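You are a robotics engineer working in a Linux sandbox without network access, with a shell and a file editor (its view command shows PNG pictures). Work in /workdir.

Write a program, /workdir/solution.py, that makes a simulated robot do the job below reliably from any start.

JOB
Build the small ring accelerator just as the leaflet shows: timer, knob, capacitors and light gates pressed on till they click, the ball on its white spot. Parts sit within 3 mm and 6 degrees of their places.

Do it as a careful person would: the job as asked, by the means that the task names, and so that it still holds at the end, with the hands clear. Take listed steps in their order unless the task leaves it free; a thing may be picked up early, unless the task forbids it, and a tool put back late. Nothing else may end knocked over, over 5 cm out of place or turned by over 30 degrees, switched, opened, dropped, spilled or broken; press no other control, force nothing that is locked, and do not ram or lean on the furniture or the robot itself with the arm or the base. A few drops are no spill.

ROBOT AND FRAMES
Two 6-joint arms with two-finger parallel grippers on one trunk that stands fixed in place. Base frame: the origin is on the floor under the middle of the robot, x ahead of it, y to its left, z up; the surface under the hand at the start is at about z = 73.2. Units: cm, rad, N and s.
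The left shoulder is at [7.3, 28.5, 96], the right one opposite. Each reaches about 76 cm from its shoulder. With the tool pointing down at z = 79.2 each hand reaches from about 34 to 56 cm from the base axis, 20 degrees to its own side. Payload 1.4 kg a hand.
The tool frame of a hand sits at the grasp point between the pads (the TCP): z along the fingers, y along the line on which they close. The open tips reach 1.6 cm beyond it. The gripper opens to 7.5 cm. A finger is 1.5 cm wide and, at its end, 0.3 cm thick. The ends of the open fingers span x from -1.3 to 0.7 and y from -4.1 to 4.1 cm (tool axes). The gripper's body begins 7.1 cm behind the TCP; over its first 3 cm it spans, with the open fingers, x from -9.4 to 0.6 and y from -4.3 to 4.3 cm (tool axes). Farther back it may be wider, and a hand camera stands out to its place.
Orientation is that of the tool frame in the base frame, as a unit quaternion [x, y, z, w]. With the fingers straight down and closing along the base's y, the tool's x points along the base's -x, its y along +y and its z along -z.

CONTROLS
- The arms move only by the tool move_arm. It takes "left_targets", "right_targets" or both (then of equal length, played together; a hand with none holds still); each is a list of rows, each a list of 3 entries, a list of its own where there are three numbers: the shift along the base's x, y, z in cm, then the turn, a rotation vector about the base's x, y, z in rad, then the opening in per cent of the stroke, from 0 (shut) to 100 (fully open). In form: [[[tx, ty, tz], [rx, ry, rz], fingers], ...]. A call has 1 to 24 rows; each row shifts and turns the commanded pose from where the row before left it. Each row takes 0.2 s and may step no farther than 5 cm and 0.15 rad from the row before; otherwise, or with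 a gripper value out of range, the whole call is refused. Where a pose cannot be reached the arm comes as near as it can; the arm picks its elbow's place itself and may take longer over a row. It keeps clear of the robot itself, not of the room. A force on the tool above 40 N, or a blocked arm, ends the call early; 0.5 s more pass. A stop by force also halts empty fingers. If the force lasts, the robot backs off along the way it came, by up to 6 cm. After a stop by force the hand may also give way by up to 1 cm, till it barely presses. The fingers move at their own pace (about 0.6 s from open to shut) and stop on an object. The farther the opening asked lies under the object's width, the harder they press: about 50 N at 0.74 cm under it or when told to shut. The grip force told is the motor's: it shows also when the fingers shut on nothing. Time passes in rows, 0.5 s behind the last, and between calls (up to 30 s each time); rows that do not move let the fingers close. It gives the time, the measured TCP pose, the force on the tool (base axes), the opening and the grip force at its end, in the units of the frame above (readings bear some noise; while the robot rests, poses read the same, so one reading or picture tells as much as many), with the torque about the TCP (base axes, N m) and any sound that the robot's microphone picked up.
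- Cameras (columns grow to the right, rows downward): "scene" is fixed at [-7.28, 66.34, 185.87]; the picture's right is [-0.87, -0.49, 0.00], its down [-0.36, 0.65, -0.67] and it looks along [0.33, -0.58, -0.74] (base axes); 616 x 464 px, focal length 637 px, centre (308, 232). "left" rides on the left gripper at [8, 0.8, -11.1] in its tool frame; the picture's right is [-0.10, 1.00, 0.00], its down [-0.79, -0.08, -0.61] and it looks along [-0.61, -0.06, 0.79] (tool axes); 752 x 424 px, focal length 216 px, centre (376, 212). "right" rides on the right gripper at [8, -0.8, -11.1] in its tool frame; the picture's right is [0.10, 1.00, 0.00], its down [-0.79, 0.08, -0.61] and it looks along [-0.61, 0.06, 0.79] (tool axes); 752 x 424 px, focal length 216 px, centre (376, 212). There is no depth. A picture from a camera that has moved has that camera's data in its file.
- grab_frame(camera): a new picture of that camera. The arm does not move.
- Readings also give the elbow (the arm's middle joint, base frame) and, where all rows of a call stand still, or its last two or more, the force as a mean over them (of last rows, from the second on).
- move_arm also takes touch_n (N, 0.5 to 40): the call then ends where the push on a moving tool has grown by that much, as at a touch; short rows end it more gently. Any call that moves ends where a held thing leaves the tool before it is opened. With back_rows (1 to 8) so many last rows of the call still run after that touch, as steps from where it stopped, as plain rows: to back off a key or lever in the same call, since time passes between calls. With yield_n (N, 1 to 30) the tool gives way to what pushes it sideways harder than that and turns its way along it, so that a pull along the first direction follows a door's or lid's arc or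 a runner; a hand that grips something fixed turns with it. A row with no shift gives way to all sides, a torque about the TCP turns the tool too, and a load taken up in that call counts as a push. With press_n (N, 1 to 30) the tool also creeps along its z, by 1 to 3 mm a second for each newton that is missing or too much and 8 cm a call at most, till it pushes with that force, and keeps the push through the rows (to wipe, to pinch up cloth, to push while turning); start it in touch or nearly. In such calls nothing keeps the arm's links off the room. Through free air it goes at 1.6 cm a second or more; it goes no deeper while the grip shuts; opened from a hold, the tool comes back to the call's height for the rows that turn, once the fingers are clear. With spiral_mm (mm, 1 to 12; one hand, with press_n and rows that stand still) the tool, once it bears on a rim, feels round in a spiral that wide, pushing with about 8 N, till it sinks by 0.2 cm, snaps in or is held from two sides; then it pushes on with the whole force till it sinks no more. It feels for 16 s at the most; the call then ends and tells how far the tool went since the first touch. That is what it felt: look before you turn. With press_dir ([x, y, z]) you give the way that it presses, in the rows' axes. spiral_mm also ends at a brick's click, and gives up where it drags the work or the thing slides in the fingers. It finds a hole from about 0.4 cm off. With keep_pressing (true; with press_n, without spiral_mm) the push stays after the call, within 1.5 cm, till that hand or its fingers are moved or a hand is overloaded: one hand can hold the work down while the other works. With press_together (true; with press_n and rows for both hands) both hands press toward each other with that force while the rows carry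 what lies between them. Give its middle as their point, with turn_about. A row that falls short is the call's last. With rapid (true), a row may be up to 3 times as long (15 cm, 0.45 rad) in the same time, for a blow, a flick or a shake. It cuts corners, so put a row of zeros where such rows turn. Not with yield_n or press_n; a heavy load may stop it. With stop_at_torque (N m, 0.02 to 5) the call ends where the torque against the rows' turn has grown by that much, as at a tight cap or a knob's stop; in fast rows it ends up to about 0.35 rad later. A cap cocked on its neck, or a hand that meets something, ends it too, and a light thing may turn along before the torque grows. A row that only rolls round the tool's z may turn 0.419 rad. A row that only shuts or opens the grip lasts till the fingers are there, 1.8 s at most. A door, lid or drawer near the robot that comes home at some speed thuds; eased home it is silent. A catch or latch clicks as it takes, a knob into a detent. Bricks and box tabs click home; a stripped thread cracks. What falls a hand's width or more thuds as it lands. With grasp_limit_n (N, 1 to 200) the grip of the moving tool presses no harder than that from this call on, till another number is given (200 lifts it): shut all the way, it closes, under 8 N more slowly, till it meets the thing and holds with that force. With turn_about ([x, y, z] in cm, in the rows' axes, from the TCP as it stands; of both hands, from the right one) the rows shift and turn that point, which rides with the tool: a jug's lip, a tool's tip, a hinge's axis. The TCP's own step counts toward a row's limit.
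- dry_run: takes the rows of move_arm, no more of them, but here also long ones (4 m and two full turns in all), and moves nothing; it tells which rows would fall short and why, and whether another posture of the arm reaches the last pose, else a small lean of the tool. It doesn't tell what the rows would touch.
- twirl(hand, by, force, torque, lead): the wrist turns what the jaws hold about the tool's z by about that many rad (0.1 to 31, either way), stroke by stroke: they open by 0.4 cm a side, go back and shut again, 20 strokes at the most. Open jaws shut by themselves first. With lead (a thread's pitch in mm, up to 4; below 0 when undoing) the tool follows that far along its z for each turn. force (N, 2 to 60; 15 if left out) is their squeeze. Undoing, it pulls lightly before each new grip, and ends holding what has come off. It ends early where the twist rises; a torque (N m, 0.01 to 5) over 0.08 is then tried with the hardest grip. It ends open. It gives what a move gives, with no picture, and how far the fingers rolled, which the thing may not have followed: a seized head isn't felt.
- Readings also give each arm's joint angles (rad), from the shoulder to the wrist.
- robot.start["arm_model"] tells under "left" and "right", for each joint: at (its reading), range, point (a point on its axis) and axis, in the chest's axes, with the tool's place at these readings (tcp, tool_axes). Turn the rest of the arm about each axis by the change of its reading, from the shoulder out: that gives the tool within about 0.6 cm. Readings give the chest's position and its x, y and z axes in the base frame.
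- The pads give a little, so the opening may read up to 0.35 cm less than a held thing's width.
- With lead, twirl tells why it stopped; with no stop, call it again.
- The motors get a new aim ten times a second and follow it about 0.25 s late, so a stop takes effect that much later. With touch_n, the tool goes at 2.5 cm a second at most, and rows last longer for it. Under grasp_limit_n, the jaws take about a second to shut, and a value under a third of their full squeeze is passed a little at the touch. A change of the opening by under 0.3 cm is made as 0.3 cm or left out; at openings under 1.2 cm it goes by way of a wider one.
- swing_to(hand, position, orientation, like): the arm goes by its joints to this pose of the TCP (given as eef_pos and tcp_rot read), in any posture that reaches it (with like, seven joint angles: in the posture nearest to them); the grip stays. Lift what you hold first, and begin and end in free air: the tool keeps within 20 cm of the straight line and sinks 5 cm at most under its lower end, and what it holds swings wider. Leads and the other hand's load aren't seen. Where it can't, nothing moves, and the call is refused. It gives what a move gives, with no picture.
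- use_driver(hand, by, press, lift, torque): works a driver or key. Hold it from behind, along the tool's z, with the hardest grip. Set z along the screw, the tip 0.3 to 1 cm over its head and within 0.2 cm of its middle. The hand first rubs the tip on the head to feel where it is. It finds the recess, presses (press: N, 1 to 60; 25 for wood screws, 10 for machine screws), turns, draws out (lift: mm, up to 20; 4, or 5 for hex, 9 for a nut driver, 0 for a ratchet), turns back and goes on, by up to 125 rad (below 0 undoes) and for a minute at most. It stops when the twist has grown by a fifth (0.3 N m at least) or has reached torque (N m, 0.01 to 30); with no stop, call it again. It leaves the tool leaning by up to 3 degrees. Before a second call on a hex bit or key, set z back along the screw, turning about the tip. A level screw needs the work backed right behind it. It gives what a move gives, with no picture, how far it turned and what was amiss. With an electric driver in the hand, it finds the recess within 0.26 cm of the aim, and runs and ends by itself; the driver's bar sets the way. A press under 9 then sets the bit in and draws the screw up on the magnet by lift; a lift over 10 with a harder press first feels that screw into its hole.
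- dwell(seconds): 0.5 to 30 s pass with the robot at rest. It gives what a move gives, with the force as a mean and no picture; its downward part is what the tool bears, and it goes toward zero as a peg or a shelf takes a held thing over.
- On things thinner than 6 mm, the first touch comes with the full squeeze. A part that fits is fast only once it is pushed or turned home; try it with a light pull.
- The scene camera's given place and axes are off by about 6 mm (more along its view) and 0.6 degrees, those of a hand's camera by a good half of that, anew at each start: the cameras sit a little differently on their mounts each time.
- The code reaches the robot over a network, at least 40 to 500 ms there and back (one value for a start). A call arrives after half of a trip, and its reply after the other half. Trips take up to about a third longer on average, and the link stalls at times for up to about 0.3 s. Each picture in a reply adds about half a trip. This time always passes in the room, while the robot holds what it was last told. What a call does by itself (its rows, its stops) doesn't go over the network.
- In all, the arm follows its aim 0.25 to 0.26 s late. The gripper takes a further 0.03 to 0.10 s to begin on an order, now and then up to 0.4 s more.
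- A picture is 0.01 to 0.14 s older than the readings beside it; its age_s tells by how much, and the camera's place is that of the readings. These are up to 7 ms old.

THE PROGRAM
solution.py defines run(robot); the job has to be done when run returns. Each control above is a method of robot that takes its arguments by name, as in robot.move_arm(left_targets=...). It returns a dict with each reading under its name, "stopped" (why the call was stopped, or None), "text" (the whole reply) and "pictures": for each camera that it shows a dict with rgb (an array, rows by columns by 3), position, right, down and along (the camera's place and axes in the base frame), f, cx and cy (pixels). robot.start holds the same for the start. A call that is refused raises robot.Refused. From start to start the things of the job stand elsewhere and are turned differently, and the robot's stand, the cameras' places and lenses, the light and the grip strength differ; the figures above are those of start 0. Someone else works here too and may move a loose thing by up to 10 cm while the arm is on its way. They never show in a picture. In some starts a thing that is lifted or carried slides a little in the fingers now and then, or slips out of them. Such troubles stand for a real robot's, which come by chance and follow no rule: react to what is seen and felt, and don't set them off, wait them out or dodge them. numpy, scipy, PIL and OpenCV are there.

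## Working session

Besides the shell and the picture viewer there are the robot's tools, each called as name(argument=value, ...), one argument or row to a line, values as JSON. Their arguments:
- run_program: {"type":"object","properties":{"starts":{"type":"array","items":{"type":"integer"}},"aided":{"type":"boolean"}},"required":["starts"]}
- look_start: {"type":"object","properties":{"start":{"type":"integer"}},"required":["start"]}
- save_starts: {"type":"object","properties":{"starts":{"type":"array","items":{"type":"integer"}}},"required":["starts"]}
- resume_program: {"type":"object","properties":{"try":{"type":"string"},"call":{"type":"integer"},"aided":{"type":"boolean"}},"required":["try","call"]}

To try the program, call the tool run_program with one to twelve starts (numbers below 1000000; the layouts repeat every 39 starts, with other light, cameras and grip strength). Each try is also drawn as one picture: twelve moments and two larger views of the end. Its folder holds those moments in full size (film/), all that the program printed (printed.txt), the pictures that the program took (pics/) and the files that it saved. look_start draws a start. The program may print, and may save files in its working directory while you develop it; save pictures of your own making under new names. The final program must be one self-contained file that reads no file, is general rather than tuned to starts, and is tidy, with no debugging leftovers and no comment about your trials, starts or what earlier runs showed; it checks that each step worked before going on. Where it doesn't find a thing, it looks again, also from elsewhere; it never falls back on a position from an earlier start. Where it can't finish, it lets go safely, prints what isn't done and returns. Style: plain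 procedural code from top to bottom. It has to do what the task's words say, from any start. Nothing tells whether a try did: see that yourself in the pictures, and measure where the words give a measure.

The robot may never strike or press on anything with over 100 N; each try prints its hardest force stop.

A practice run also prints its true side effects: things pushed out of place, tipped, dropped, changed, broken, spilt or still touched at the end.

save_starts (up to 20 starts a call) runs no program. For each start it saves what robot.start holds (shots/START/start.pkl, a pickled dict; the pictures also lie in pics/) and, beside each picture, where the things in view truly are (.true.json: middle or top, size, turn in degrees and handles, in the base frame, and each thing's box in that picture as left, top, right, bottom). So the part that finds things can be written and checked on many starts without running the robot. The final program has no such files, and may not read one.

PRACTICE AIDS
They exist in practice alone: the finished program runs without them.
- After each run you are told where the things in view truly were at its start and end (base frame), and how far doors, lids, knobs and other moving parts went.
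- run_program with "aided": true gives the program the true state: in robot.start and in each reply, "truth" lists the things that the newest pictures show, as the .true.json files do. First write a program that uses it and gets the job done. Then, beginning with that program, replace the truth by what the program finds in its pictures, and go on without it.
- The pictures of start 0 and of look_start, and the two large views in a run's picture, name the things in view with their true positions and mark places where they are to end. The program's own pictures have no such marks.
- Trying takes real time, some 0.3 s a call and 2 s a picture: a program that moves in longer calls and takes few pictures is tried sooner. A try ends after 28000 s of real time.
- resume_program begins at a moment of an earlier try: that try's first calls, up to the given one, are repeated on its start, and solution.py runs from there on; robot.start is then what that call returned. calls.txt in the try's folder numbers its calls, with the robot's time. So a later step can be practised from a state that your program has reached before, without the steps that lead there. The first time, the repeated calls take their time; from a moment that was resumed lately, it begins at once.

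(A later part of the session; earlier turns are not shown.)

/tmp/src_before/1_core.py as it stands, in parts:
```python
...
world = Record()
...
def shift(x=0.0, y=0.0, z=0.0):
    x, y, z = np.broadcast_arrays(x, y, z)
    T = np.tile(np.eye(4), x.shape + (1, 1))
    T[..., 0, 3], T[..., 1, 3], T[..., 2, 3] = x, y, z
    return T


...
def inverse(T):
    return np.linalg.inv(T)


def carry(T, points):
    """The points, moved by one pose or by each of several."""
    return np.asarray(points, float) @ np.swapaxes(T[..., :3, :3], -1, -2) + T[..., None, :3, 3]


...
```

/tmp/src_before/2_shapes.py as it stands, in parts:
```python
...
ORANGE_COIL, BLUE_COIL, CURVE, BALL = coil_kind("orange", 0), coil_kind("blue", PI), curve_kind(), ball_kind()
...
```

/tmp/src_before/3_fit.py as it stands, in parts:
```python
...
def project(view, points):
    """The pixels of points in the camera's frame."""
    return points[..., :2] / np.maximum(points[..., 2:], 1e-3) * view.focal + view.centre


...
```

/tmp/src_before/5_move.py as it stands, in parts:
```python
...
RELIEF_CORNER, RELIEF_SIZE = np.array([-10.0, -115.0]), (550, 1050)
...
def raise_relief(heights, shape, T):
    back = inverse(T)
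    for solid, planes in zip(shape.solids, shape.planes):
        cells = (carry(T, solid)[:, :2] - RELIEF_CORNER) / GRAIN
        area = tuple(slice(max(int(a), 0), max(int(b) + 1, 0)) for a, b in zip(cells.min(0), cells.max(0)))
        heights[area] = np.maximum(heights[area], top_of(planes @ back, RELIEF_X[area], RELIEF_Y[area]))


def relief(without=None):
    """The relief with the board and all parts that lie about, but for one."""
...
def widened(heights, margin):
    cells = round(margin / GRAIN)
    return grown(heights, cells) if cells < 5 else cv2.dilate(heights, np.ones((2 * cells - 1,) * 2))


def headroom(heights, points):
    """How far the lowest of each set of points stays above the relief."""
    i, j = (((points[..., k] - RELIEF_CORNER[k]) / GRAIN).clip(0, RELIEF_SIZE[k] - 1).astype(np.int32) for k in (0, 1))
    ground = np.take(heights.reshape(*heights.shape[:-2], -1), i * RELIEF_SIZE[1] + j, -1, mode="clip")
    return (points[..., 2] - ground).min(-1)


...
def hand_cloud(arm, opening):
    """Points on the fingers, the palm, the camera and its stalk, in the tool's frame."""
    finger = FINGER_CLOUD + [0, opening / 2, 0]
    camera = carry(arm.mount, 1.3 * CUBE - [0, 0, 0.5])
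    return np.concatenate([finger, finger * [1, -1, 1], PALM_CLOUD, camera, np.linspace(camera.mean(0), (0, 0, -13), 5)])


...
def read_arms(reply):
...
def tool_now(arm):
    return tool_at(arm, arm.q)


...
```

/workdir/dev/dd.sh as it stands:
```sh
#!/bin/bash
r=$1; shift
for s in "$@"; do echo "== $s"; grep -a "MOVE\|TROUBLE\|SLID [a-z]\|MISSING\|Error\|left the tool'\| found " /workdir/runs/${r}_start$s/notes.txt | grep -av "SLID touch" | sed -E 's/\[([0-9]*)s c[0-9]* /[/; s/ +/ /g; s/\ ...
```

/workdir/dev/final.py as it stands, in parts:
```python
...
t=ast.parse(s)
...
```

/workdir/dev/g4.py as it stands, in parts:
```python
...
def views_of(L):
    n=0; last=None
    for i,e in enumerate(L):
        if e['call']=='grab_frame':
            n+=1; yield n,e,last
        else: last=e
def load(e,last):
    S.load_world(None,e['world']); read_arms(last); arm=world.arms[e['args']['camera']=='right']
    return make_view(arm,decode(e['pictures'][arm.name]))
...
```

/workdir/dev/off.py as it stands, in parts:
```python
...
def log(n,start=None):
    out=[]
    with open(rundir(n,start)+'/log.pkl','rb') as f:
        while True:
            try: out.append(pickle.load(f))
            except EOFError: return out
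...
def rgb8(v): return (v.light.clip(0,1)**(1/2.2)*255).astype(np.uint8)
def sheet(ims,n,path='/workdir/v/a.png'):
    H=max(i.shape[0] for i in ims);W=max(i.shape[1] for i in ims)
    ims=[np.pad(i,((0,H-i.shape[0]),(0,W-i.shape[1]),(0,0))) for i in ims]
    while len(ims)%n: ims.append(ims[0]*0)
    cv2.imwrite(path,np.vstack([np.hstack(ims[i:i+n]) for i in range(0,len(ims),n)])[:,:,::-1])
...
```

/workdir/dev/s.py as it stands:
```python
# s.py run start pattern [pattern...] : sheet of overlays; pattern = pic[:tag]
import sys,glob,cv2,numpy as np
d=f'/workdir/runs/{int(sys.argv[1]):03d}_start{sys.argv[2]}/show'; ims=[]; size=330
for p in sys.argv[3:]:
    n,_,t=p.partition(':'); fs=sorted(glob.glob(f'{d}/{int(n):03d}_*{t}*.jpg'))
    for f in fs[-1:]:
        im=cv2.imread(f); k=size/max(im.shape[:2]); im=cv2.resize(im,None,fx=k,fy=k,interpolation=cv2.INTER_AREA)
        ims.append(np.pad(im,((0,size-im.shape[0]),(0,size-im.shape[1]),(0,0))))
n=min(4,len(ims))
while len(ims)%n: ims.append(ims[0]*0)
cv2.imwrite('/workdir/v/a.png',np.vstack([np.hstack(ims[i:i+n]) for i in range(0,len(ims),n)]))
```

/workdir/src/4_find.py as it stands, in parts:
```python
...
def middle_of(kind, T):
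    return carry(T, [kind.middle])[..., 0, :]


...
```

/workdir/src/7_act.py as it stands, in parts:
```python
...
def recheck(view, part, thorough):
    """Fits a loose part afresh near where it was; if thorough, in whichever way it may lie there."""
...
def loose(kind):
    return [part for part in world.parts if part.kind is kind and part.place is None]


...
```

View /workdir/v/a.png

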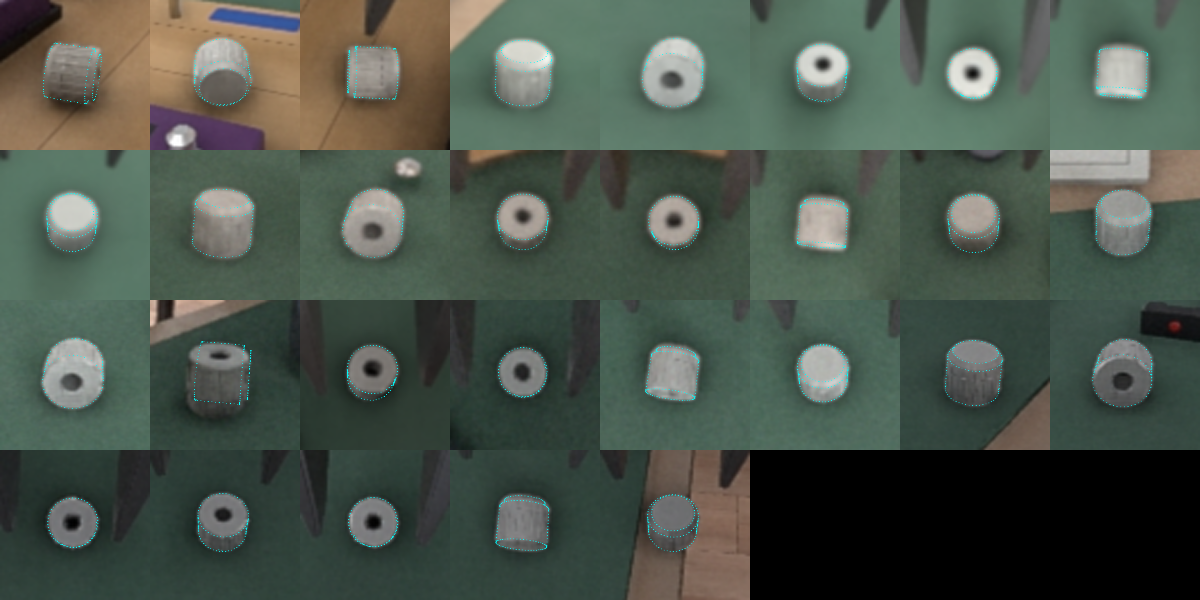

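run_program(
  starts=[2,9,13,22],
  aided=true,
)

```text
start 2: the program ran to its end; ended at 1120 s after 845 calls; force stops 0; side effects: none; picture: runs/034_start2/film.png
truly, at the start (base frame, cm): ring board middle [41.9, -13.5, 74.7], turned 179.0 degrees; track curve middle [28.1, 10.1, 74.5], turned -172.0 degrees; track curve middle [37.4, 12.5, 74.5], turned 2.0 degrees; track curve middle [45.3, 15.3, 74.5], turned 1.0 degrees; track curve middle [52.9, 14.1, 74.5], turned 2.0 degrees; orange coil stage middle [35.8, -44.8, 75.6], turned -103.0 degrees; blue coil stage middle [52.3, -33.0, 75.6], turned -155.0 degrees; lock clip middle [23.9, 22.9, 74.9], turned -100.0 degrees; lock clip middle [61.6, 29.4, 74.8], turned 53.0 degrees; lock clip middle [63.2, 8.5, 74.7], turned 102.0 degrees; lock clip middle [46.8, 29.5, 74.9], turned 148.0 degrees; lock clip middle [35.2, 28.0, 74.9], turned 11.0 degrees; lock clip middle [26.9, 30.4, 74.9], turned 174.0 degrees; running ball middle [62.0, -59.2, 73.7], turned 102.0 degrees; light gate middle [29.2, -33.1, 73.9], turned -68.0 degrees; light gate middle [31.5, -63.4, 73.9], turned 72.0 degrees
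truly, at the end (base frame, cm): ring board middle [41.9, -13.5, 74.7], turned 179.0 degrees; track curve middle [34.9, 12.7, 74.5], turned -1.0 degrees; track curve middle [32.0, -8.4, 75.6], turned 134.0 degrees; track curve middle [31.9, -18.4, 75.6], turned -136.0 degrees; track curve middle [52.0, -8.6, 75.6], turned 44.0 degrees; orange coil stage middle [42.0, -4.9, 76.7], turned 178.0 degrees; blue coil stage middle [44.8, -21.5, 77.1], turned -4.0 degrees; lock clip middle [23.9, 22.9, 74.9], turned -100.0 degrees; lock clip middle [61.6, 29.4, 74.8], turned 53.0 degrees; lock clip middle [63.2, 8.5, 74.7], turned 102.0 degrees; lock clip middle [35.2, 28.0, 74.9], turned 11.0 degrees; lock clip middle [26.9, 30.4, 74.9], turned 174.0 degrees; running ball middle [62.0, -59.2, 73.7], turned 102.0 degrees; light gate middle [29.2, -33.1, 73.9], turned -68.0 degrees; light gate middle [31.5, -63.4, 73.9], turned 72.0 degrees; film capacitor middle [34.3, -13.4, 76.0], turned -1.0 degrees

start 9: the program ran to its end; ended at 1256 s after 816 calls; force stops 0; side effects: none; picture: runs/034_start9/film.png
truly, at the start (base frame, cm): ring board middle [46.1, -15.4, 74.7], turned 0.0 degrees; track curve middle [33.2, 13.2, 74.5], turned -8.0 degrees; track curve middle [41.3, 10.5, 74.5], turned -2.0 degrees; track curve middle [52.6, 10.2, 74.5], turned 1.0 degrees; track curve middle [64.3, 15.2, 74.5], turned -29.0 degrees; orange coil stage middle [60.0, -40.9, 75.6], turned -99.0 degrees; blue coil stage middle [35.5, -39.8, 75.6], turned 176.0 degrees; lock clip middle [50.4, 33.9, 74.7], turned -94.0 degrees; lock clip middle [39.4, 24.4, 74.9], turned 177.0 degrees; lock clip middle [40.3, 32.6, 74.7], turned -110.0 degrees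; lock clip middle [49.7, 23.6, 74.9], turned -159.0 degrees; lock clip middle [29.5, 28.4, 74.9], turned 126.0 degrees; lock clip middle [35.0, 29.5, 74.9], turned 112.0 degrees; running ball middle [57.7, -67.0, 73.9], turned -137.0 degrees; light gate middle [50.3, -45.3, 73.9], turned 116.0 degrees; light gate middle [39.3, -32.9, 73.9], turned 157.0 degrees
truly, at the end (base frame, cm): ring board middle [46.1, -15.4, 74.7], turned 0.0 degrees; track curve middle [36.0, -20.4, 75.6], turned -135.0 degrees; track curve middle [56.1, -10.4, 75.6], turned 45.0 degrees; track curve middle [36.2, -10.3, 75.6], turned 135.0 degrees; track curve middle [56.1, -20.5, 75.6], turned -45.0 degrees; orange coil stage middle [46.1, -24.1, 76.7], turned -1.0 degrees; blue coil stage middle [46.2, -6.7, 76.7], turned 179.0 degrees; lock clip middle [41.1, -26.0, 76.6], turned -1.0 degrees; lock clip middle [30.5, -15.3, 76.6], turned 90.0 degrees; lock clip middle [36.2, -30.4, 74.0], turned 16.0 degrees; lock clip middle [41.2, -4.7, 76.6], turned -180.0 degrees; lock clip middle [51.2, -4.7, 76.6], turned 180.0 degrees; lock clip middle [51.0, -26.1, 76.6], turned 0.0 degrees; running ball middle [57.7, -67.0, 73.9], turned -137.0 degrees; light gate middle [50.3, -45.3, 73.9], turned 116.0 degrees; light gate middle [39.3, -32.9, 73.9], turned 157.0 degrees

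start 13: the program ran to its end; ended at 1153 s after 888 calls; force stops 0; side effects: none; picture: runs/034_start13/film.png
truly, at the start (base frame, cm): ring board middle [36.2, -19.5, 74.7], turned -90.0 degrees; track curve middle [22.6, 13.4, 74.5], turned 15.0 degrees; track curve middle [31.3, 10.5, 74.5], turned -2.0 degrees; track curve middle [39.4, 10.3, 74.5], turned 6.0 degrees; track curve middle [47.6, 9.7, 74.5], turned -2.0 degrees; orange coil stage middle [26.4, -51.8, 75.6], turned 140.0 degrees; blue coil stage middle [21.0, -64.6, 75.6], turned -89.0 degrees; lock clip middle [44.6, 24.6, 74.9], turned 145.0 degrees; lock clip middle [22.9, 30.0, 74.9], turned -80.0 degrees; lock clip middle [57.2, 26.8, 74.7], turned -100.0 degrees; lock clip middle [50.5, 29.1, 74.9], turned 10.0 degrees; lock clip middle [57.2, 12.0, 74.7], turned -97.0 degrees; lock clip middle [35.4, 24.8, 74.9], turned -1.0 degrees; running ball middle [39.2, -55.4, 73.9], turned -34.0 degrees; light gate middle [46.3, -68.8, 73.9], turned -106.0 degrees; light gate middle [46.8, -46.1, 73.9], turned -178.0 degrees
truly, at the end (base frame, cm): ring board middle [36.2, -19.5, 74.7], turned -90.0 degrees; track curve middle [31.2, -29.5, 75.6], turned -135.0 degrees; track curve middle [41.2, -29.5, 75.6], turned -45.0 degrees; track curve middle [31.2, -9.5, 75.6], turned 135.0 degrees; track curve middle [41.2, -9.5, 75.6], turned 45.0 degrees; orange coil stage middle [27.5, -19.5, 76.7], turned -89.0 degrees; blue coil stage middle [44.9, -19.5, 76.7], turned 90.0 degrees; lock clip middle [25.6, -24.5, 76.6], turned -90.0 degrees; lock clip middle [46.9, -24.5, 76.6], turned -90.0 degrees; lock clip middle [47.0, -14.5, 76.6], turned -90.0 degrees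; lock clip middle [36.2, -35.2, 76.6], turned -180.0 degrees; lock clip middle [36.2, -3.8, 76.6], turned -179.0 degrees; lock clip middle [25.5, -14.5, 76.6], turned 90.0 degrees; running ball middle [39.2, -55.4, 73.9], turned -34.0 degrees; light gate middle [46.3, -68.8, 73.9], turned -106.0 degrees; light gate middle [28.2, -16.1, 78.3], turned 90.0 degrees

start 22: the program ran to its end; ended at 1388 s after 1006 calls; force stops 0; side effects: none; picture: runs/034_start22/film.png
truly, at the start (base frame, cm): ring board middle [42.7, -33.3, 74.7], turned -98.0 degrees; track curve middle [27.2, -4.6, 74.5], turned -1.0 degrees; track curve middle [37.2, -4.7, 74.5], turned -2.0 degrees; track curve middle [48.8, -3.9, 74.5], turned 0.0 degrees; track curve middle [58.0, 8.5, 74.5], turned 85.0 degrees; orange coil stage middle [39.5, -60.3, 75.6], turned 13.0 degrees; blue coil stage middle [26.4, -59.5, 75.6], turned 88.0 degrees; lock clip middle [31.7, 12.8, 74.9], turned -170.0 degrees; lock clip middle [24.7, -16.3, 74.9], turned 89.0 degrees; lock clip middle [51.9, 16.9, 74.8], turned 125.0 degrees; lock clip middle [55.5, -1.0, 74.9], turned 178.0 degrees; lock clip middle [39.4, 18.6, 74.7], turned 167.0 degrees; lock clip middle [26.9, 7.6, 74.9], turned -110.0 degrees; running ball middle [25.0, -69.3, 73.9], turned 115.0 degrees; light gate middle [38.5, -77.4, 73.9], turned 80.0 degrees; light gate middle [55.3, -57.5, 73.9], turned -122.0 degrees
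truly, at the end (base frame, cm): ring board middle [42.7, -33.3, 74.7], turned -98.0 degrees; track curve middle [36.4, -42.4, 75.6], turned -143.0 degrees; track curve middle [46.3, -43.9, 75.6], turned -53.0 degrees; track curve middle [49.1, -24.0, 75.6], turned 37.0 degrees; track curve middle [39.2, -22.7, 75.6], turned 127.0 degrees; orange coil stage middle [34.1, -32.1, 76.7], turned -98.0 degrees; blue coil stage middle [51.3, -34.5, 76.7], turned 82.0 degrees; lock clip middle [44.9, -17.7, 76.6], turned 172.0 degrees; lock clip middle [54.0, -29.8, 76.6], turned 82.0 degrees; lock clip middle [56.2, -22.9, 76.0], turned 176.0 degrees; lock clip middle [52.6, -39.8, 76.6], turned 82.0 degrees; lock clip middle [40.5, -48.8, 76.6], turned -8.0 degrees; running ball middle [25.0, -69.3, 73.9], turned 115.0 degrees; light gate middle [38.5, -77.4, 73.9], turned 80.0 degrees; light gate middle [55.3, -57.5, 73.9], turned -122.0 degrees; film capacitor middle [43.8, -25.7, 76.0], turned -98.0 degrees
```

```bash
cd /workdir; dev/dd.sh 034 2 | cut -c1-150 | head -70
```

```text
== 2
[p50] SLID dropped knob [41.85 -15.32 82.53] board [0.74 2.2 8.33]
[p52] found knob [58.56 -26.93 74.08] 0.89
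[p52] MOVE knob right [58.56 -26.93 74.08] 1.94 2.2 False 21.2 [-0.02 -0.77 -0.63]
[p53] TROUBLE the part is not where it was
[p54] found knob [58.59 -27.35 74.04] 0.71
[p54] MOVE knob right [58.59 -27.35 74.04] 1.94 1.0 False 21.08 [0.19 -0.61 -0.77]
[p57] MOVE knob right [30.25 -55.43 74.14] 1.94 1.0 False 7.93 [-0.17 0. -0.98]
[p60] MOVE knob right [30.58 -55.47 74.05] 1.94 1.0 True 1.08 [0. -0. -1.]
[p64] MOVE blue coil right [53.55 -33.12 75.19] 4.6 1.0 False 3.46 [0.15 0.08 -0.98]
[p67] MOVE blue coil right [50.13 -36.97 75.2 ] 4.6 1.0 True 0.43 [-0. -0.17 -0.98]
[p69] SLID dropped blue coil [42.26 -21.33 82.51] board [0.29 8.21 8.31]
[p70] found blue coil [42.77 -20.53 76.38] 0.68
[p70] MOVE blue coil right [42.77 -20.53 76.38] 4.6 1.0 False 11.05 [0.62 0.26 -0.74]
[p71] TROUBLE the fingers have met something
[p71] MOVE blue coil right [42.87 -20.38 76.46] 4.6 1.0 False 13.05 [0.61 0.26 -0.74]
[p72] TROUBLE the fingers have met something
[p72] MOVE blue coil right [43.85 -20.19 76.38] 4.6 1.0 False 16.25 [0.61 0.28 -0.74]
[p73] TROUBLE the fingers have met something
[p73] MOVE blue coil right [44.88 -20.04 76.43] 4.6 2.2 False 19.96 [0.73 0.27 -0.63]
[p74] TROUBLE the grasp does not suit the part as it lies
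[p74] MOVE blue coil right [45.83 -19.75 76.41] 4.6 1.0 False 21.11 [0.12 0.28 -0.95]
[p75] TROUBLE the fingers have met something
[p75] MOVE blue coil right [45.92 -19.82 76.42] 4.6 1.0 False 26.56 [0.13 0.28 -0.95]
[p76] TROUBLE the way down is stopped: stopped in row 1 (right hand): the force on the tool changed by as much as was asked; 
[p76] MOVE orange coil right [37.14 -44.64 75.2 ] 4.6 1.0 True 0.58 [0. -0. -1.]
[p78] SLID dropped orange coil [42.12 -5.01 84.35] board [0.55 -8.1 10.15]
[p79] found orange coil [44.21 -8.74 76.7 ] 0.83
[p79] MOVE orange coil right [44.21 -8.74 76.7 ] 4.6 1.0 True 0.58 [-0. -0.13 -0.99]
[p84] MOVE curve left [38.03 12.99 74.46] 3.2 1.0 True 0.8 [0. -0. -1.]
[p89] MOVE curve right [28.32 10.34 74.27] 3.2 1.0 True 0.78 [0.01 -0. -1. ]
[p91] SLID dropped curve [35.14 -8.32 82.95] board [7.5 -4.75 8.75]
[p92] found curve [35.14 0.26 76.59] 0.83
[p92] MOVE curve left [46.01 15.72 74.37] 3.2 1.0 True 3.17 [0.08 0.33 -0.94]
[p97] MOVE curve left [53.6 14.76 74.37] 3.2 1.0 True 4.06 [0.02 -0.5 -0.86]
[p99] SLID dropped curve [52.7 -7.78 82.15] board [-10.07 -5.42 7.95]
[p100] found curve [53.85 -1.3 75.17] 0.8
[p100] MOVE curve right [35.14 0.26 76.59] 3.2 1.0 True 3.89 [-0.06 -0.19 -0.98]
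[p111] TROUBLE the part does not go onto its place
[p112] MOVE curve left [53.85 -1.3 75.17] 3.2 1.0 True 4.11 [0.26 -0.54 -0.8 ]
[p117] MOVE curve left [35.61 13.02 74.4 ] 3.2 1.0 False 5.78 [0. 0. -1.]
[p120] MOVE curve right [32.47 9.53 74.4 ] 3.2 1.0 True 1.78 [0. 0.17 -0.98]
[p127] TROUBLE the part does not go onto its place
[p128] MOVE curve right [35.65 12.83 74.4 ] 3.2 1.0 True 3.25 [-0.09 0.33 -0.94]
[p136] TROUBLE the part does not go onto its place
[p136] TROUBLE in recovery there is no room to set the part down
[p137] MISSING ['blue coil', 'curve', 'clip', 'lock clip', 'lock clip', 'lock clip', 'lock clip', 'lock clip', 'gate', 'light
[p137] MISSING ['blue coil', 'curve', 'clip', 'lock clip', 'lock clip', 'lock clip', 'lock clip', 'lock clip', 'gate', 'light
```

```bash
cd /workdir; for s in 9 13 22; do dev/dd.sh 034 $s | grep -a "==\|dropped\|TROUBLE\|found\|MISS\|drag" | cut -c1-110; done
```

```text
== 9
[p46] SLID dropped knob [49.04 -23.91 81.37] board [3.52 -8.45 7.17]
[p47] found knob [48.62 -33.4 74.05] 0.92
[p53] SLID dropped blue coil [45.92 -11.71 82.74] board [0.35 3.74 8.54]
[p54] found blue coil [46.6 -21.71 76.05] 0.66
[p66] SLID dropped curve [34.72 -6.15 80.78] board [-10.89 9.24 6.58]
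[p67] found curve [36.17 -3.51 75.55] 0.92
[p69] SLID dropped curve [33.19 -11.74 83.23] board [-12.39 3.65 9.03]
[p70] found curve [36.99 -8.4 77.01] 0.92
[p80] SLID dropped curve [52.2 -14.68 82.32] board [6.63 0.81 8.12]
[p81] found curve [55.25 -8.4 74.99] 0.82
[p119] SLID dropped clip [37.99 -19.44 82.31] board [-7.53 -3.99 8.11]
[p120] found clip [39.31 -19.28 75.41] 0.86
[p125] SLID dropped clip [40.54 -26.85 83.96] board [-4.94 -11.39 9.76]
[p126] found clip [35.6 -30. 73.82] 0.94
[p139] MISSING ['clip', 'gate', 'light gate', 'ball']
[p139] MISSING ['clip', 'gate', 'light gate', 'ball']
== 13
[p45] SLID dropped timer [37.67 -23.92 81.69] board [4.62 1.99 7.49]
[p46] found timer [43.74 -30.27 76.12] 0.85
[p87] SLID dropped curve [28.67 -27.78 80.89] board [8.37 -6.96 6.69]
[p88] found curve [30.41 -29.64 76.13] 0.79
[p145] MISSING ['gate', 'ball']
[p145] MISSING ['gate', 'ball']
== 22
[p38] SLID dropped capacitor [41.73 -44.72 82.4 ] board [11.55 0.95 8.2 ]
[p39] found capacitor [38.35 -53.52 74.21] 0.92
[p50] MOVE drag timer right [60.95 -80.08 74.34] [1.5 2.6 0. ] [0.75 -0.43 -0.5 ] [-0.5 -0.87 0. ] [0.2 -0.69 
[p52] MOVE drag timer right [61.26 -79.59 74.17] [-4.33 -2.5 0. ] [0.75 -0.43 -0.5 ] [-0.5 -0.87 0. ] [0.88 -0
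[p54] MOVE drag timer right [58.06 -81.45 74.21] [-5. 0. 0.] [0.75 -0.43 -0.5 ] [-0.5 -0.87 0. ] [0.95 -0.26 1
[p56] MOVE drag timer right [54.16 -81.78 74.42] [-4.33 -2.5 0. ] [0.75 -0.43 -0.5 ] [-0.65 -0.63 -0.43] [4.78
[p58] MOVE drag timer right [50.97 -84.5 74.3 ] [-4.83 -1.29 0. ] [0.75 -0.43 -0.5 ] [-0.65 -0.63 -0.43] [5.76
[p60] MOVE drag timer right [49.19 -86.96 74.11] [-2.5 4.33 0. ] [0.41 -0.71 -0.57] [0.87 0.5 -0. ] [0.5 -0.86
[p62] MOVE drag timer right [49.08 -86.77 74.13] [3.54 3.54 0. ] [0.21 -0.79 -0.57] [0.97 0.26 -0. ] [-3.76 -4
[p64] MOVE drag timer right [52.63 -85.31 74.33] [-3.54 3.54 0. ] [0.43 -0.75 -0.5 ] [0.87 0.5 -0. ] [0.61 -0.
[p70] found ball [24.85 -69.16 73.89] 0.8
[p71] SLID dropped timer [42.43 -33.1 81.57] board [-0.05 0.04 7.37]
[p72] found timer [47.71 -41.62 76.06] 0.84
[p80] TROUBLE no grasp suits the part
[p87] found knob [29.1 -80.96 74.05] 0.83
[p98] SLID dropped orange coil [36.04 -34.79 82.87] board [2.53 -6.06 8.67]
[p99] found orange coil [35.86 -39.63 76.28] 0.91
[p124] SLID dropped curve [37.55 -18.3 81.26] board [-14. -6.86 7.06]
[p125] found curve [38.03 -14.79 75.3 ] 0.85
[p137] SLID dropped clip [54.43 -28.89 83.51] board [-5.87 11.32 9.31]
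[p138] found clip [56.09 -22.6 75.35] 0.9
[p161] MISSING ['clip', 'gate', 'light gate', 'ball']
[p161] MISSING ['clip', 'gate', 'light gate', 'ball']
```

```bash
cd /workdir; python dev/s.py 34 2 70:seen 71:hover 72:hover 73:hover 74:hover 75:hover 76:hover; grep -a "p7[0-6]\]" runs/034_start2/notes.txt | grep -av "CHECKP\|learn" | cut -c1-150 | head -50; cd dev; python - <<'E'
from g4 import *
L=log(34,2)
for n,e,last in views_of(L):
    if 70<=n<=77: print(n,[(t['centre'],round(t.get('tilt',0)),t.get('turn')) for t in e.get('truth') or [] if 'blue' in t['name']])
E
```

```text
[650s c381 p70] seen blue coil [ 42.77 -20.53  76.38] 0.92 0.68
[652s c381 p70] seen blue coil [ 42.77 -20.53  76.38] 0.92 0.68
[652s c381 p70] found blue coil [ 42.77 -20.53  76.38] 0.68
[654s c381 p70] MOVE blue coil right [ 42.77 -20.53  76.38] 4.6 1.0 to [ 50.5  -50.4   78.15] False 11.05 [ 0.62  0.26 -0.74]
[664s c383 p71]   recheck blue coil True 0.83 0.72 [1.04 1.46 0.68 0.29 0.32 0.16]
[664s c383 p71]    lower [  1.52   0.54 -50.42   0.93   0.47  -0.46] lag [0. 0. 0.] [ 1.7 -0.3 -0.1]
[667s c384 p71]    lower [  0.59   1.24 -22.95   0.2    0.1    0.33] lag [ 0.57  1.23 -2.75] [ 0.8 -0.4  0.3]
[669s c386 p71] TROUBLE the fingers have met something
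[673s c389 p71]    rise [ 1.56  1.59  0.42  0.07 -0.48  0.07] lag [1.72 1.55 5.33] [ 0.3  0.5 -1.6]
[674s c390 p71]    rise [  1.36   0.5  -10.63  -0.19  -0.3    0.2 ] lag [3.12 2.03 5.12] [ 0.4 -0.3 -2.3]
[676s c390 p71] MOVE blue coil right [ 42.87 -20.38  76.46] 4.6 1.0 to [ 50.5  -50.4   78.15] False 13.05 [ 0.61  0.26 -0.74]
[683s c392 p72]   recheck blue coil True 0.82 0.71 [10.23  1.99 -0.87  0.29  0.11  1.27]
[683s c392 p72]    settle [10.87  2.31  0.    0.22  0.28  1.36]
[685s c393 p72]    lower [ -1.95  -1.78 -53.49   0.23   0.71  -0.29] lag [0. 0. 0.] [-1.6 -0.7 -0.2]
[687s c394 p72]    lower [ -2.66  -0.33 -22.96   0.01  -0.32  -0.07] lag [-2.66 -0.31 -1.65] [0.7 0.9 1.6]
[689s c396 p72] TROUBLE the fingers have met something
[692s c399 p72]    rise [ 1.41  0.55 -1.67  0.13 -0.32  0.08] lag [1.51 0.55 3.28] [ 0.1  0.1 -0.8]
[693s c400 p72]    rise [ 2.22  1.23 -8.84 -0.07 -0.07  0.09] lag [3.77 1.74 4.01] [ 1.3 -0.5  0.2]
[694s c400 p72] MOVE blue coil right [ 43.85 -20.19  76.38] 4.6 1.0 to [ 50.5  -50.4   78.15] False 16.25 [ 0.61  0.28 -0.74]
[701s c402 p73]   recheck blue coil True 0.82 0.7 [10.55  1.56  0.56 -0.12 -0.11  0.79]
[701s c402 p73]    settle [10.21  0.97 -0.   -0.28 -0.42  0.87]
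[704s c403 p73]    lower [  0.9   -0.24 -50.1   -0.03   0.29   0.07] lag [0. 0. 0.] [-2.2  0.5  0.3]
[705s c404 p73]    lower [ -2.     0.52 -21.65   0.33   0.15  -0.2 ] lag [-2.01  0.53 -1.6 ] [0.5 0.5 1. ]
[707s c406 p73] TROUBLE the fingers have met something
[710s c409 p73]    rise [ 1.5   0.24 -0.2   0.09 -0.56  0.  ] lag [1.64 0.24 4.68] [-0.4 -0.2 -0.6]
[711s c410 p73]    rise [ 1.06 -0.34 -9.61 -0.03 -0.31  0.02] lag [ 2.74 -0.09  5.12] [ 1.5 -1.  -2.9]
[713s c410 p73] MOVE blue coil right [ 44.88 -20.04  76.43] 4.6 2.2 to [45.79  5.98 78.15] False 19.96 [ 0.73  0.27 -0.63]
[722s c412 p74]   recheck blue coil True 0.82 0.77 [ 9.85  2.98 -0.23 -0.03  0.04  1.13]
[722s c412 p74] TROUBLE the grasp does not suit the part as it lies
[729s c414 p74] MOVE blue coil right [ 45.83 -19.75  76.41] 4.6 1.0 to [ 50.1  -38.8   74.74] False 21.11 [ 0.12  0.28 -0.95]
[738s c416 p75]   recheck blue coil True 0.69 0.8 [ 0.77 -0.77  0.04  0.1  -0.28 -0.52]
[738s c416 p75]    lower [ -2.52  -0.26 -55.59   0.05   0.48  -0.6 ] lag [0. 0. 0.] [-0.1 -0.7  0.2]
[741s c417 p75]    lower [ -3.17  -1.39 -22.31   0.06   0.12  -0.45] lag [-3.19 -1.32 -0.09] [-2.4  0.5 -0.4]
[744s c419 p75] TROUBLE the fingers have met something
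[749s c421 p75] MOVE blue coil right [ 45.92 -19.82  76.42] 4.6 1.0 to [ 50.1  -38.8   74.74] False 26.56 [ 0.13  0.28 -0.95]
[757s c423 p76]   recheck blue coil True 0.75 0.67 [ 0.49  1.46 -2.12  0.49 -1.06  0.05]
[757s c423 p76]    settle [ 4.31  3.46 -0.    0.6  -1.74  0.16]
[760s c424 p76]    lower [  0.59   1.83 -46.04   0.47  -0.4    0.23] lag [0. 0. 0.] [ 1.8 -0.4 -0.3]
[761s c425 p76]    lower [ -1.27  -1.74 -27.22  -0.07   0.35  -0.25] lag [-1.36 -1.68 -8.71] [-1.2 -1.1  4.6]
[764s c426 p76] TROUBLE the way down is stopped: stopped in row 1 (right hand): the force on the tool changed by as much as was asked; the commanded p
[767s c429 p76]    rise [ 1.63 -0.59 -0.98  0.05 -0.33 -0.11] lag [ 1.67 -0.57  4.18] [ 1.4 -0.9 -1.6]
[767s c429 p76] MOVE orange coil right [ 37.14 -44.64  75.2 ] 4.6 1.0 to [42.67 -5.12 74.2 ] True 0.58 [ 0. -0. -1.]
[768s c430 p76]    rise [-0.39 -0.06 -7.42 -0.03  0.17 -0.  ] lag [-0.4  -0.06 -0.77] [ 0.  -0.2 -1.3]
70 [([42.1, -20.7, 77.1], 75, None)]
71 [([42.1, -20.7, 77.1], 75, None)]
72 [([43.1, -20.5, 77.1], 75, None)]
73 [([44.1, -20.3, 77.1], 75, None)]
74 [([45.1, -20.1, 77.1], 75, None)]
75 [([45.1, -20.1, 77.1], 75, None)]
76 [([45.1, -20.1, 77.1], 75, None)]
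77 [([45.1, -20.1, 77.1], 75, None)]
```

View /workdir/v/a.png

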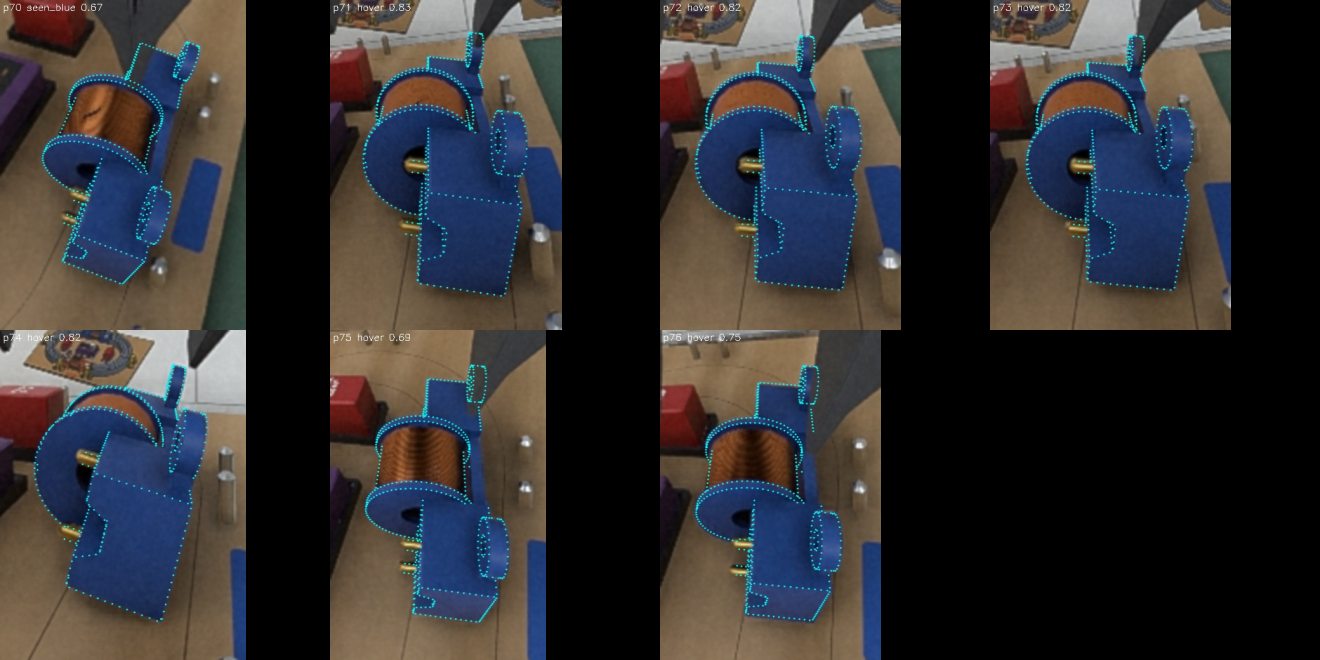

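```bash
cd /workdir; grep -n "def coil_kind" -A32 src/2_shapes.py | cut -c1-170; grep -n "def pinches" -A16 src/2_shapes.py; cd dev; cat > g5.py <<'E'
from g4 import *
L=log(34,2); ims=[]
idx={n:L.index(e) if False else None for n,e,last in []}
n=0
for i,e in enumerate(L):
    if e['call']=='grab_frame':
        n+=1
        if n in (71,75):
            v=load(e,last); world.upset.add(BLUE_COIL.name); part=loose(BLUE_COIL)[0]; part.pose=recheck(v,part,True).pose; arm=v.arm
            own=np.full(RELIEF_SIZE,70,np.float32); raise_relief(own,part.kind.shape,part.pose)
            for f in L[i+1:i+5]:
                if f['call']=='grab_frame': break
                read_arms(f); T=tool_now(arm); c=carry(T,hand_cloud(arm,arm.opening)); out=[]
                for h in (own,widened(own,.2),widened(own,.4),relief(part)):
                    r=np.array([headroom(h,p[None]) for p in c]); k=r.argmin(); out.append(f"{r[k]:.2f}@{np.round(hand_cloud(arm,arm.opening)[k],1)}")
                print(n,np.round((inverse(part.pose)@T)[:3,3],2),round(T[2,3],2),round(arm.opening,1),np.round(arm.force,1),f['stopped'] and f['stopped'][:30],out)
            print(np.round(inverse(part.pose)@T,2))
    else: last=e
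E
python g5.py | cut -c1-250
```

```text
302:def coil_kind(colour, yaw):
303-    grasps = (pinches("y", 4.6, [(0, 0, 2.9)]) + pinches("y", 3.2, [(-3.1, 0, 1.8), (3.1, 0, 1.8)], 1.5)
304-              + pinches("z", 4.6, [(0, 0, 2.6)], 1))
305-    return make_kind(colour + " coil", colour, coil_shape(), (0, -0.1, 2.0), grasps, [turn("z", yaw) @ shift(y=-8)], rims=[PIN_HEIGHT])
306-
307-
308-def curve_kind():
309-    """The pads have to bear evenly on the inner wall, or they would turn the curve."""
310-    pad = np.linspace([(0.6, 0, FINGER_TIP), (-0.73, 0, FINGER_TIP)], [(0.6, 0, -2.5), (-3.5, 0, -2.5)], 40).reshape(-1, 3)
311-    grasps = []
312-    for tool, width, cost in pinches("x", 3.2, [(0, 0, 1.5)]):
313-        _, along, height = carry(tool, pad).T
314-        along = along[height < TRACK_HEIGHT - 0.1]
315-        tool = shift(y=-(along.min() + along.max()) / 2) @ tool
316-        grasps += [(shift(x=-8) @ turn("z", angle * DEG) @ shift(x=8) @ tool, width, cost + extra)
317-                   for angle, extra in ((0, 0), (-15, 0.7), (15, 0.7), (-30, 1.8), (30, 1.8))]
318-    places = [shift(x) @ turn("z", k * PI / 2) @ CURVE_MIDDLE for k, x in enumerate((5, -5, -5, 5))]
319-    return make_kind("track curve", "grey", curve_shape(), (-0.7, 0, 1.2), grasps + pinches("z", TRACK_HEIGHT, [(0, 0, 1.3)], 1),
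320-                     places, rims=[TRACK_HEIGHT, PIN_HEIGHT], berth=0.15)
321-
322-
323-HALF_LAP = np.concatenate([shift(np.arange(-5, 5, 0.2), -8), shift(x=5) @ turn("z", np.arange(0, PI, 0.025)) @ shift(y=-8)])
324-TRACK_LINE = shift(z=1.92 + BALL_RADIUS) @ np.concatenate([HALF_LAP, turn("z", PI) @ HALF_LAP])
325-
326-
327-def ball_kind():
328-    """Its place is tilted, so that the fingers lean away from the coil. The last two grasps take it from the track."""
329-    white_spot = shift(3.62, -8, 1.92 + BALL_RADIUS) @ turn("y", 4 * DEG)
330-    kind = make_kind("ball", "pale", ball_shape(), (0, 0, 0), [], [white_spot], 24, drop=1.5, squeeze=7)
331-    kind.tools = np.array([turn("y", PI) @ shift(x, 0, depth - FINGER_TIP)
332-                           for x, depth in ((-0.02, 0.28), (-0.25, 0.25), (-0.3, 0.1), (0.05, -0.35), (-0.4, -0.35))])
333-    kind.widths, kind.costs = np.full(5, 2 * BALL_RADIUS), np.array([0, 1.5, 3, 30, 36])
334-    kind.twins = np.concatenate([kind.twins @ turn("y", pitch * DEG) for pitch in range(-50, 31, 10)])
277:def pinches(axis, width, spots, cost=0.0, step=10):
278-    """Grasps across an axis at some spots, from all round it: tool pose, width and cost."""
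279-    across = {"x": turn("z", PI / 2), "y": shift(), "z": turn("x", PI / 2)}[axis]
280-    return [(shift(*spot) @ across @ turn("x", flip) @ turn("y", angle) @ shift(x, 0, depth - FINGER_TIP), width, cost + extra)
281-            for spot in spots for flip in (0, PI) for angle in np.arange(0, 360, step) * DEG
282-            for x, depth, extra in ((0.25, 0.9, 0), (0.15, 0.5, 0.3), (-0.15, 0.4, 0.6))]
283-
284-
285-def make_kind(name, colour, shape, middle, grasps, places, turns=1, downs=((0, 0, -1),), rims=(0.0,),
286-              clicks=False, drop=0.0, berth=0.0, squeeze=200):
287-    """A kind of part.
288-
289-    It looks the same after so many turns about z. Off its mark, it comes to rest on a rim, so high above its place.
290-    It may be let go up to drop above its place, and is kept a berth along its x while it passes its neighbours.
291-    The squeeze on it is limited to so many newtons.
292-    """
293-    others = [down for down in np.r_[np.eye(3), -np.eye(3)[2 * (turns > 1):]] if tuple(down) not in downs]
71 [-0.71 -3.23  3.08] 79.76 5.6 [ 0.8 -0.4  0.3] None ['4.46@[-0.5  2.8 -2. ]', '2.09@[ 0.6 -2.8 -1.1]', '1.49@[ 0.6 -2.8 -0.3]', '3.25@[ 0.6 -3.1  1.6]']
71 [ 0.37 -2.83  3.04] 79.36 5.6 [-0.8  0.2  3.5] None ['0.57@[-0.7 -2.8  1.6]', '0.27@[-0.3 -2.8  1.6]', '-0.04@[ 0.2 -3.1  1.6]', '2.85@[ 0.6 -3.1  1.6]']
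71 [ 0.47 -2.8   3.16] 79.36 5.6 [-1.4  0.1  0.9] None ['0.22@[-0.3 -2.8  1.6]', '0.16@[-0.3 -2.8  1.6]', '-0.07@[ 0.2 -2.8  1.6]', '2.85@[ 0.6 -3.1  1.6]']
71 [ 0.62 -2.91  3.11] 79.45 5.6 [-0.5 -0.7 -0.2] None ['0.34@[-0.3 -3.1  1.6]', '0.05@[ 0.2 -3.1  1.6]', '-0.14@[ 0.6 -2.8  1.6]', '2.94@[ 0.6 -3.1  1.6]']
[[-0.73 -0.01  0.68  0.62]
 [ 0.68 -0.01  0.73 -2.91]
 [-0.    1.    0.01  3.11]
 [ 0.    0.    0.    1.  ]]
75 [ 0.28 -3.29  3.27] 79.83 5.6 [-2.4  0.5 -0.4] None ['1.71@[-1.6 -2.8  0.3]', '1.18@[-1.3 -2.8  0.8]', '0.51@[-0.7 -2.8  1.6]', '3.25@[ 0.6 -3.1  1.6]']
75 [ 0.09 -2.99  3.07] 79.49 5.6 [2.2 0.  3.8] None ['3.95@[-1.8  2.8 -1.1]', '1.44@[-1.6 -2.8  0.3]', '0.90@[-1.3 -2.8  0.8]', '2.89@[ 0.6 -3.1  1.6]']
75 [ 0.04 -3.03  3.1 ] 79.53 5.6 [1.8 1.  1.1] None ['4.01@[-1.8  2.8 -1.1]', '1.47@[-1.6 -2.8  0.3]', '0.93@[-1.3 -2.8  0.8]', '2.92@[ 0.6 -3.1  1.6]']
75 [ 0.04 -3.03  3.1 ] 79.53 5.6 [ 0.3 -0.1  1. ] None ['4.01@[-1.8  2.8 -1.1]', '1.47@[-1.6 -2.8  0.3]', '0.93@[-1.3 -2.8  0.8]', '2.92@[ 0.6 -3.1  1.6]']
[[-0.98  0.01  0.2   0.04]
 [ 0.2  -0.01  0.98 -3.03]
 [ 0.01  1.    0.01  3.1 ]
 [ 0.    0.    0.    1.  ]]
```

```bash
cd /workdir; grep -n "def coil_shape" -A22 src/2_shapes.py | cut -c1-170; sed -n 293,300p src/2_shapes.py; grep -n "def make_shape" -A12 src/2_shapes.py; cd dev; cat > g6.py <<'E'
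from g4 import *
L=log(34,2); ims=[]
for n,e,last in views_of(L):
    if n in (70,75,76,77,78,80):
        v=load(e,last); world.upset.add(BLUE_COIL.name); part=loose(BLUE_COIL)[0]
        T=part.pose if part.pose is not None else shift(42.8,-20.5,74.5)
        px=project(v,carry(inverse(v.pose),[middle_of(BLUE_COIL,T)]))[0].astype(int)
        im=np.pad(rgb8(v),((200,200),(200,200),(0,0)))[px[1]+110:px[1]+290,px[0]+110:px[0]+290]
        if im.shape[:2]==(180,180): ims.append(cv2.resize((255*(im/255.)**.6).astype(np.uint8),None,fx=2.5,fy=2.5,interpolation=cv2.INTER_CUBIC)[::-1,::-1])
sheet(ims,3)
E
python g6.py
```

```text
130:def coil_shape():
131-    s = sketch()
132-    axis = shift(z=2.6) @ turn("y", PI / 2)
133-    for side in (-1, 1):
134-        inner, outer = ([(side * x, y, z) for y, z in PROFILE] for x in (1.8, 4.95))
135-        add_path(s, outer)
136-        for a, b, weight in zip(inner, outer, PROFILE_WEIGHTS):
137-            add_edge(s, a, b, weight)
138-        s.solids += track_solids(inner, outer) + [block(side * 3.8 - 0.55, side * 3.8 + 0.55, -2.3, -1.6, 0, EYELET_HEIGHT)]
139-        add_drum(s, axis @ shift(z=side * 1.5), 2.3, side * 0.3)
140-        add_eyelet(s, side * 3.8, -2.7, 0.88, EYELET_HEIGHT)
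141-        add_drum(s, shift(-3.5, side * 1.21, TRACK_HEIGHT), 0.17, 0.55, top=0, foot=0, own_colour=False)
142-    add_drum(s, axis @ shift(z=-1.5), 2.0, 3.0, top=0, foot=0, own_colour=False)
143-    return finished(s)
144-
145-
146-def curve_shape():
147-    """A quarter circle of track, with its origin in its own middle."""
148-    s = sketch()
149-    angles = np.linspace(0.0075, PI / 2 - 0.0075, 13)
150-    for (y, z), weight in zip(PROFILE, PROFILE_WEIGHTS):
151-        add_arc(s, shift(z=z), 8 + y, angles[0], angles[-1], weight)
152-    sections = [list(carry(T, [(8 + y, 0, z) for y, z in PROFILE])) for T in turn("z", angles)]
    others = [down for down in np.r_[np.eye(3), -np.eye(3)[2 * (turns > 1):]] if tuple(down) not in downs]
    tools, widths, costs = (np.array(column) for column in zip(*grasps)) if grasps else ([], [], [])
    return Record(name=name, colour=colour, shape=shape, middle=np.array(middle, float), places=places,
                  tools=tools, widths=widths, costs=costs, twins=turn("z", np.arange(turns) * 2 * PI / turns),
                  rests=np.array([rest_pose(shape, middle, down) for down in [*downs, *others]]), usual_rests=len(downs),
                  radius=norm(np.concatenate(shape.solids) - middle).max(), rims=np.array(rims), engage=max(rims),
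                  clicks=clicks, drop=drop, berth=berth, squeeze=squeeze)
```

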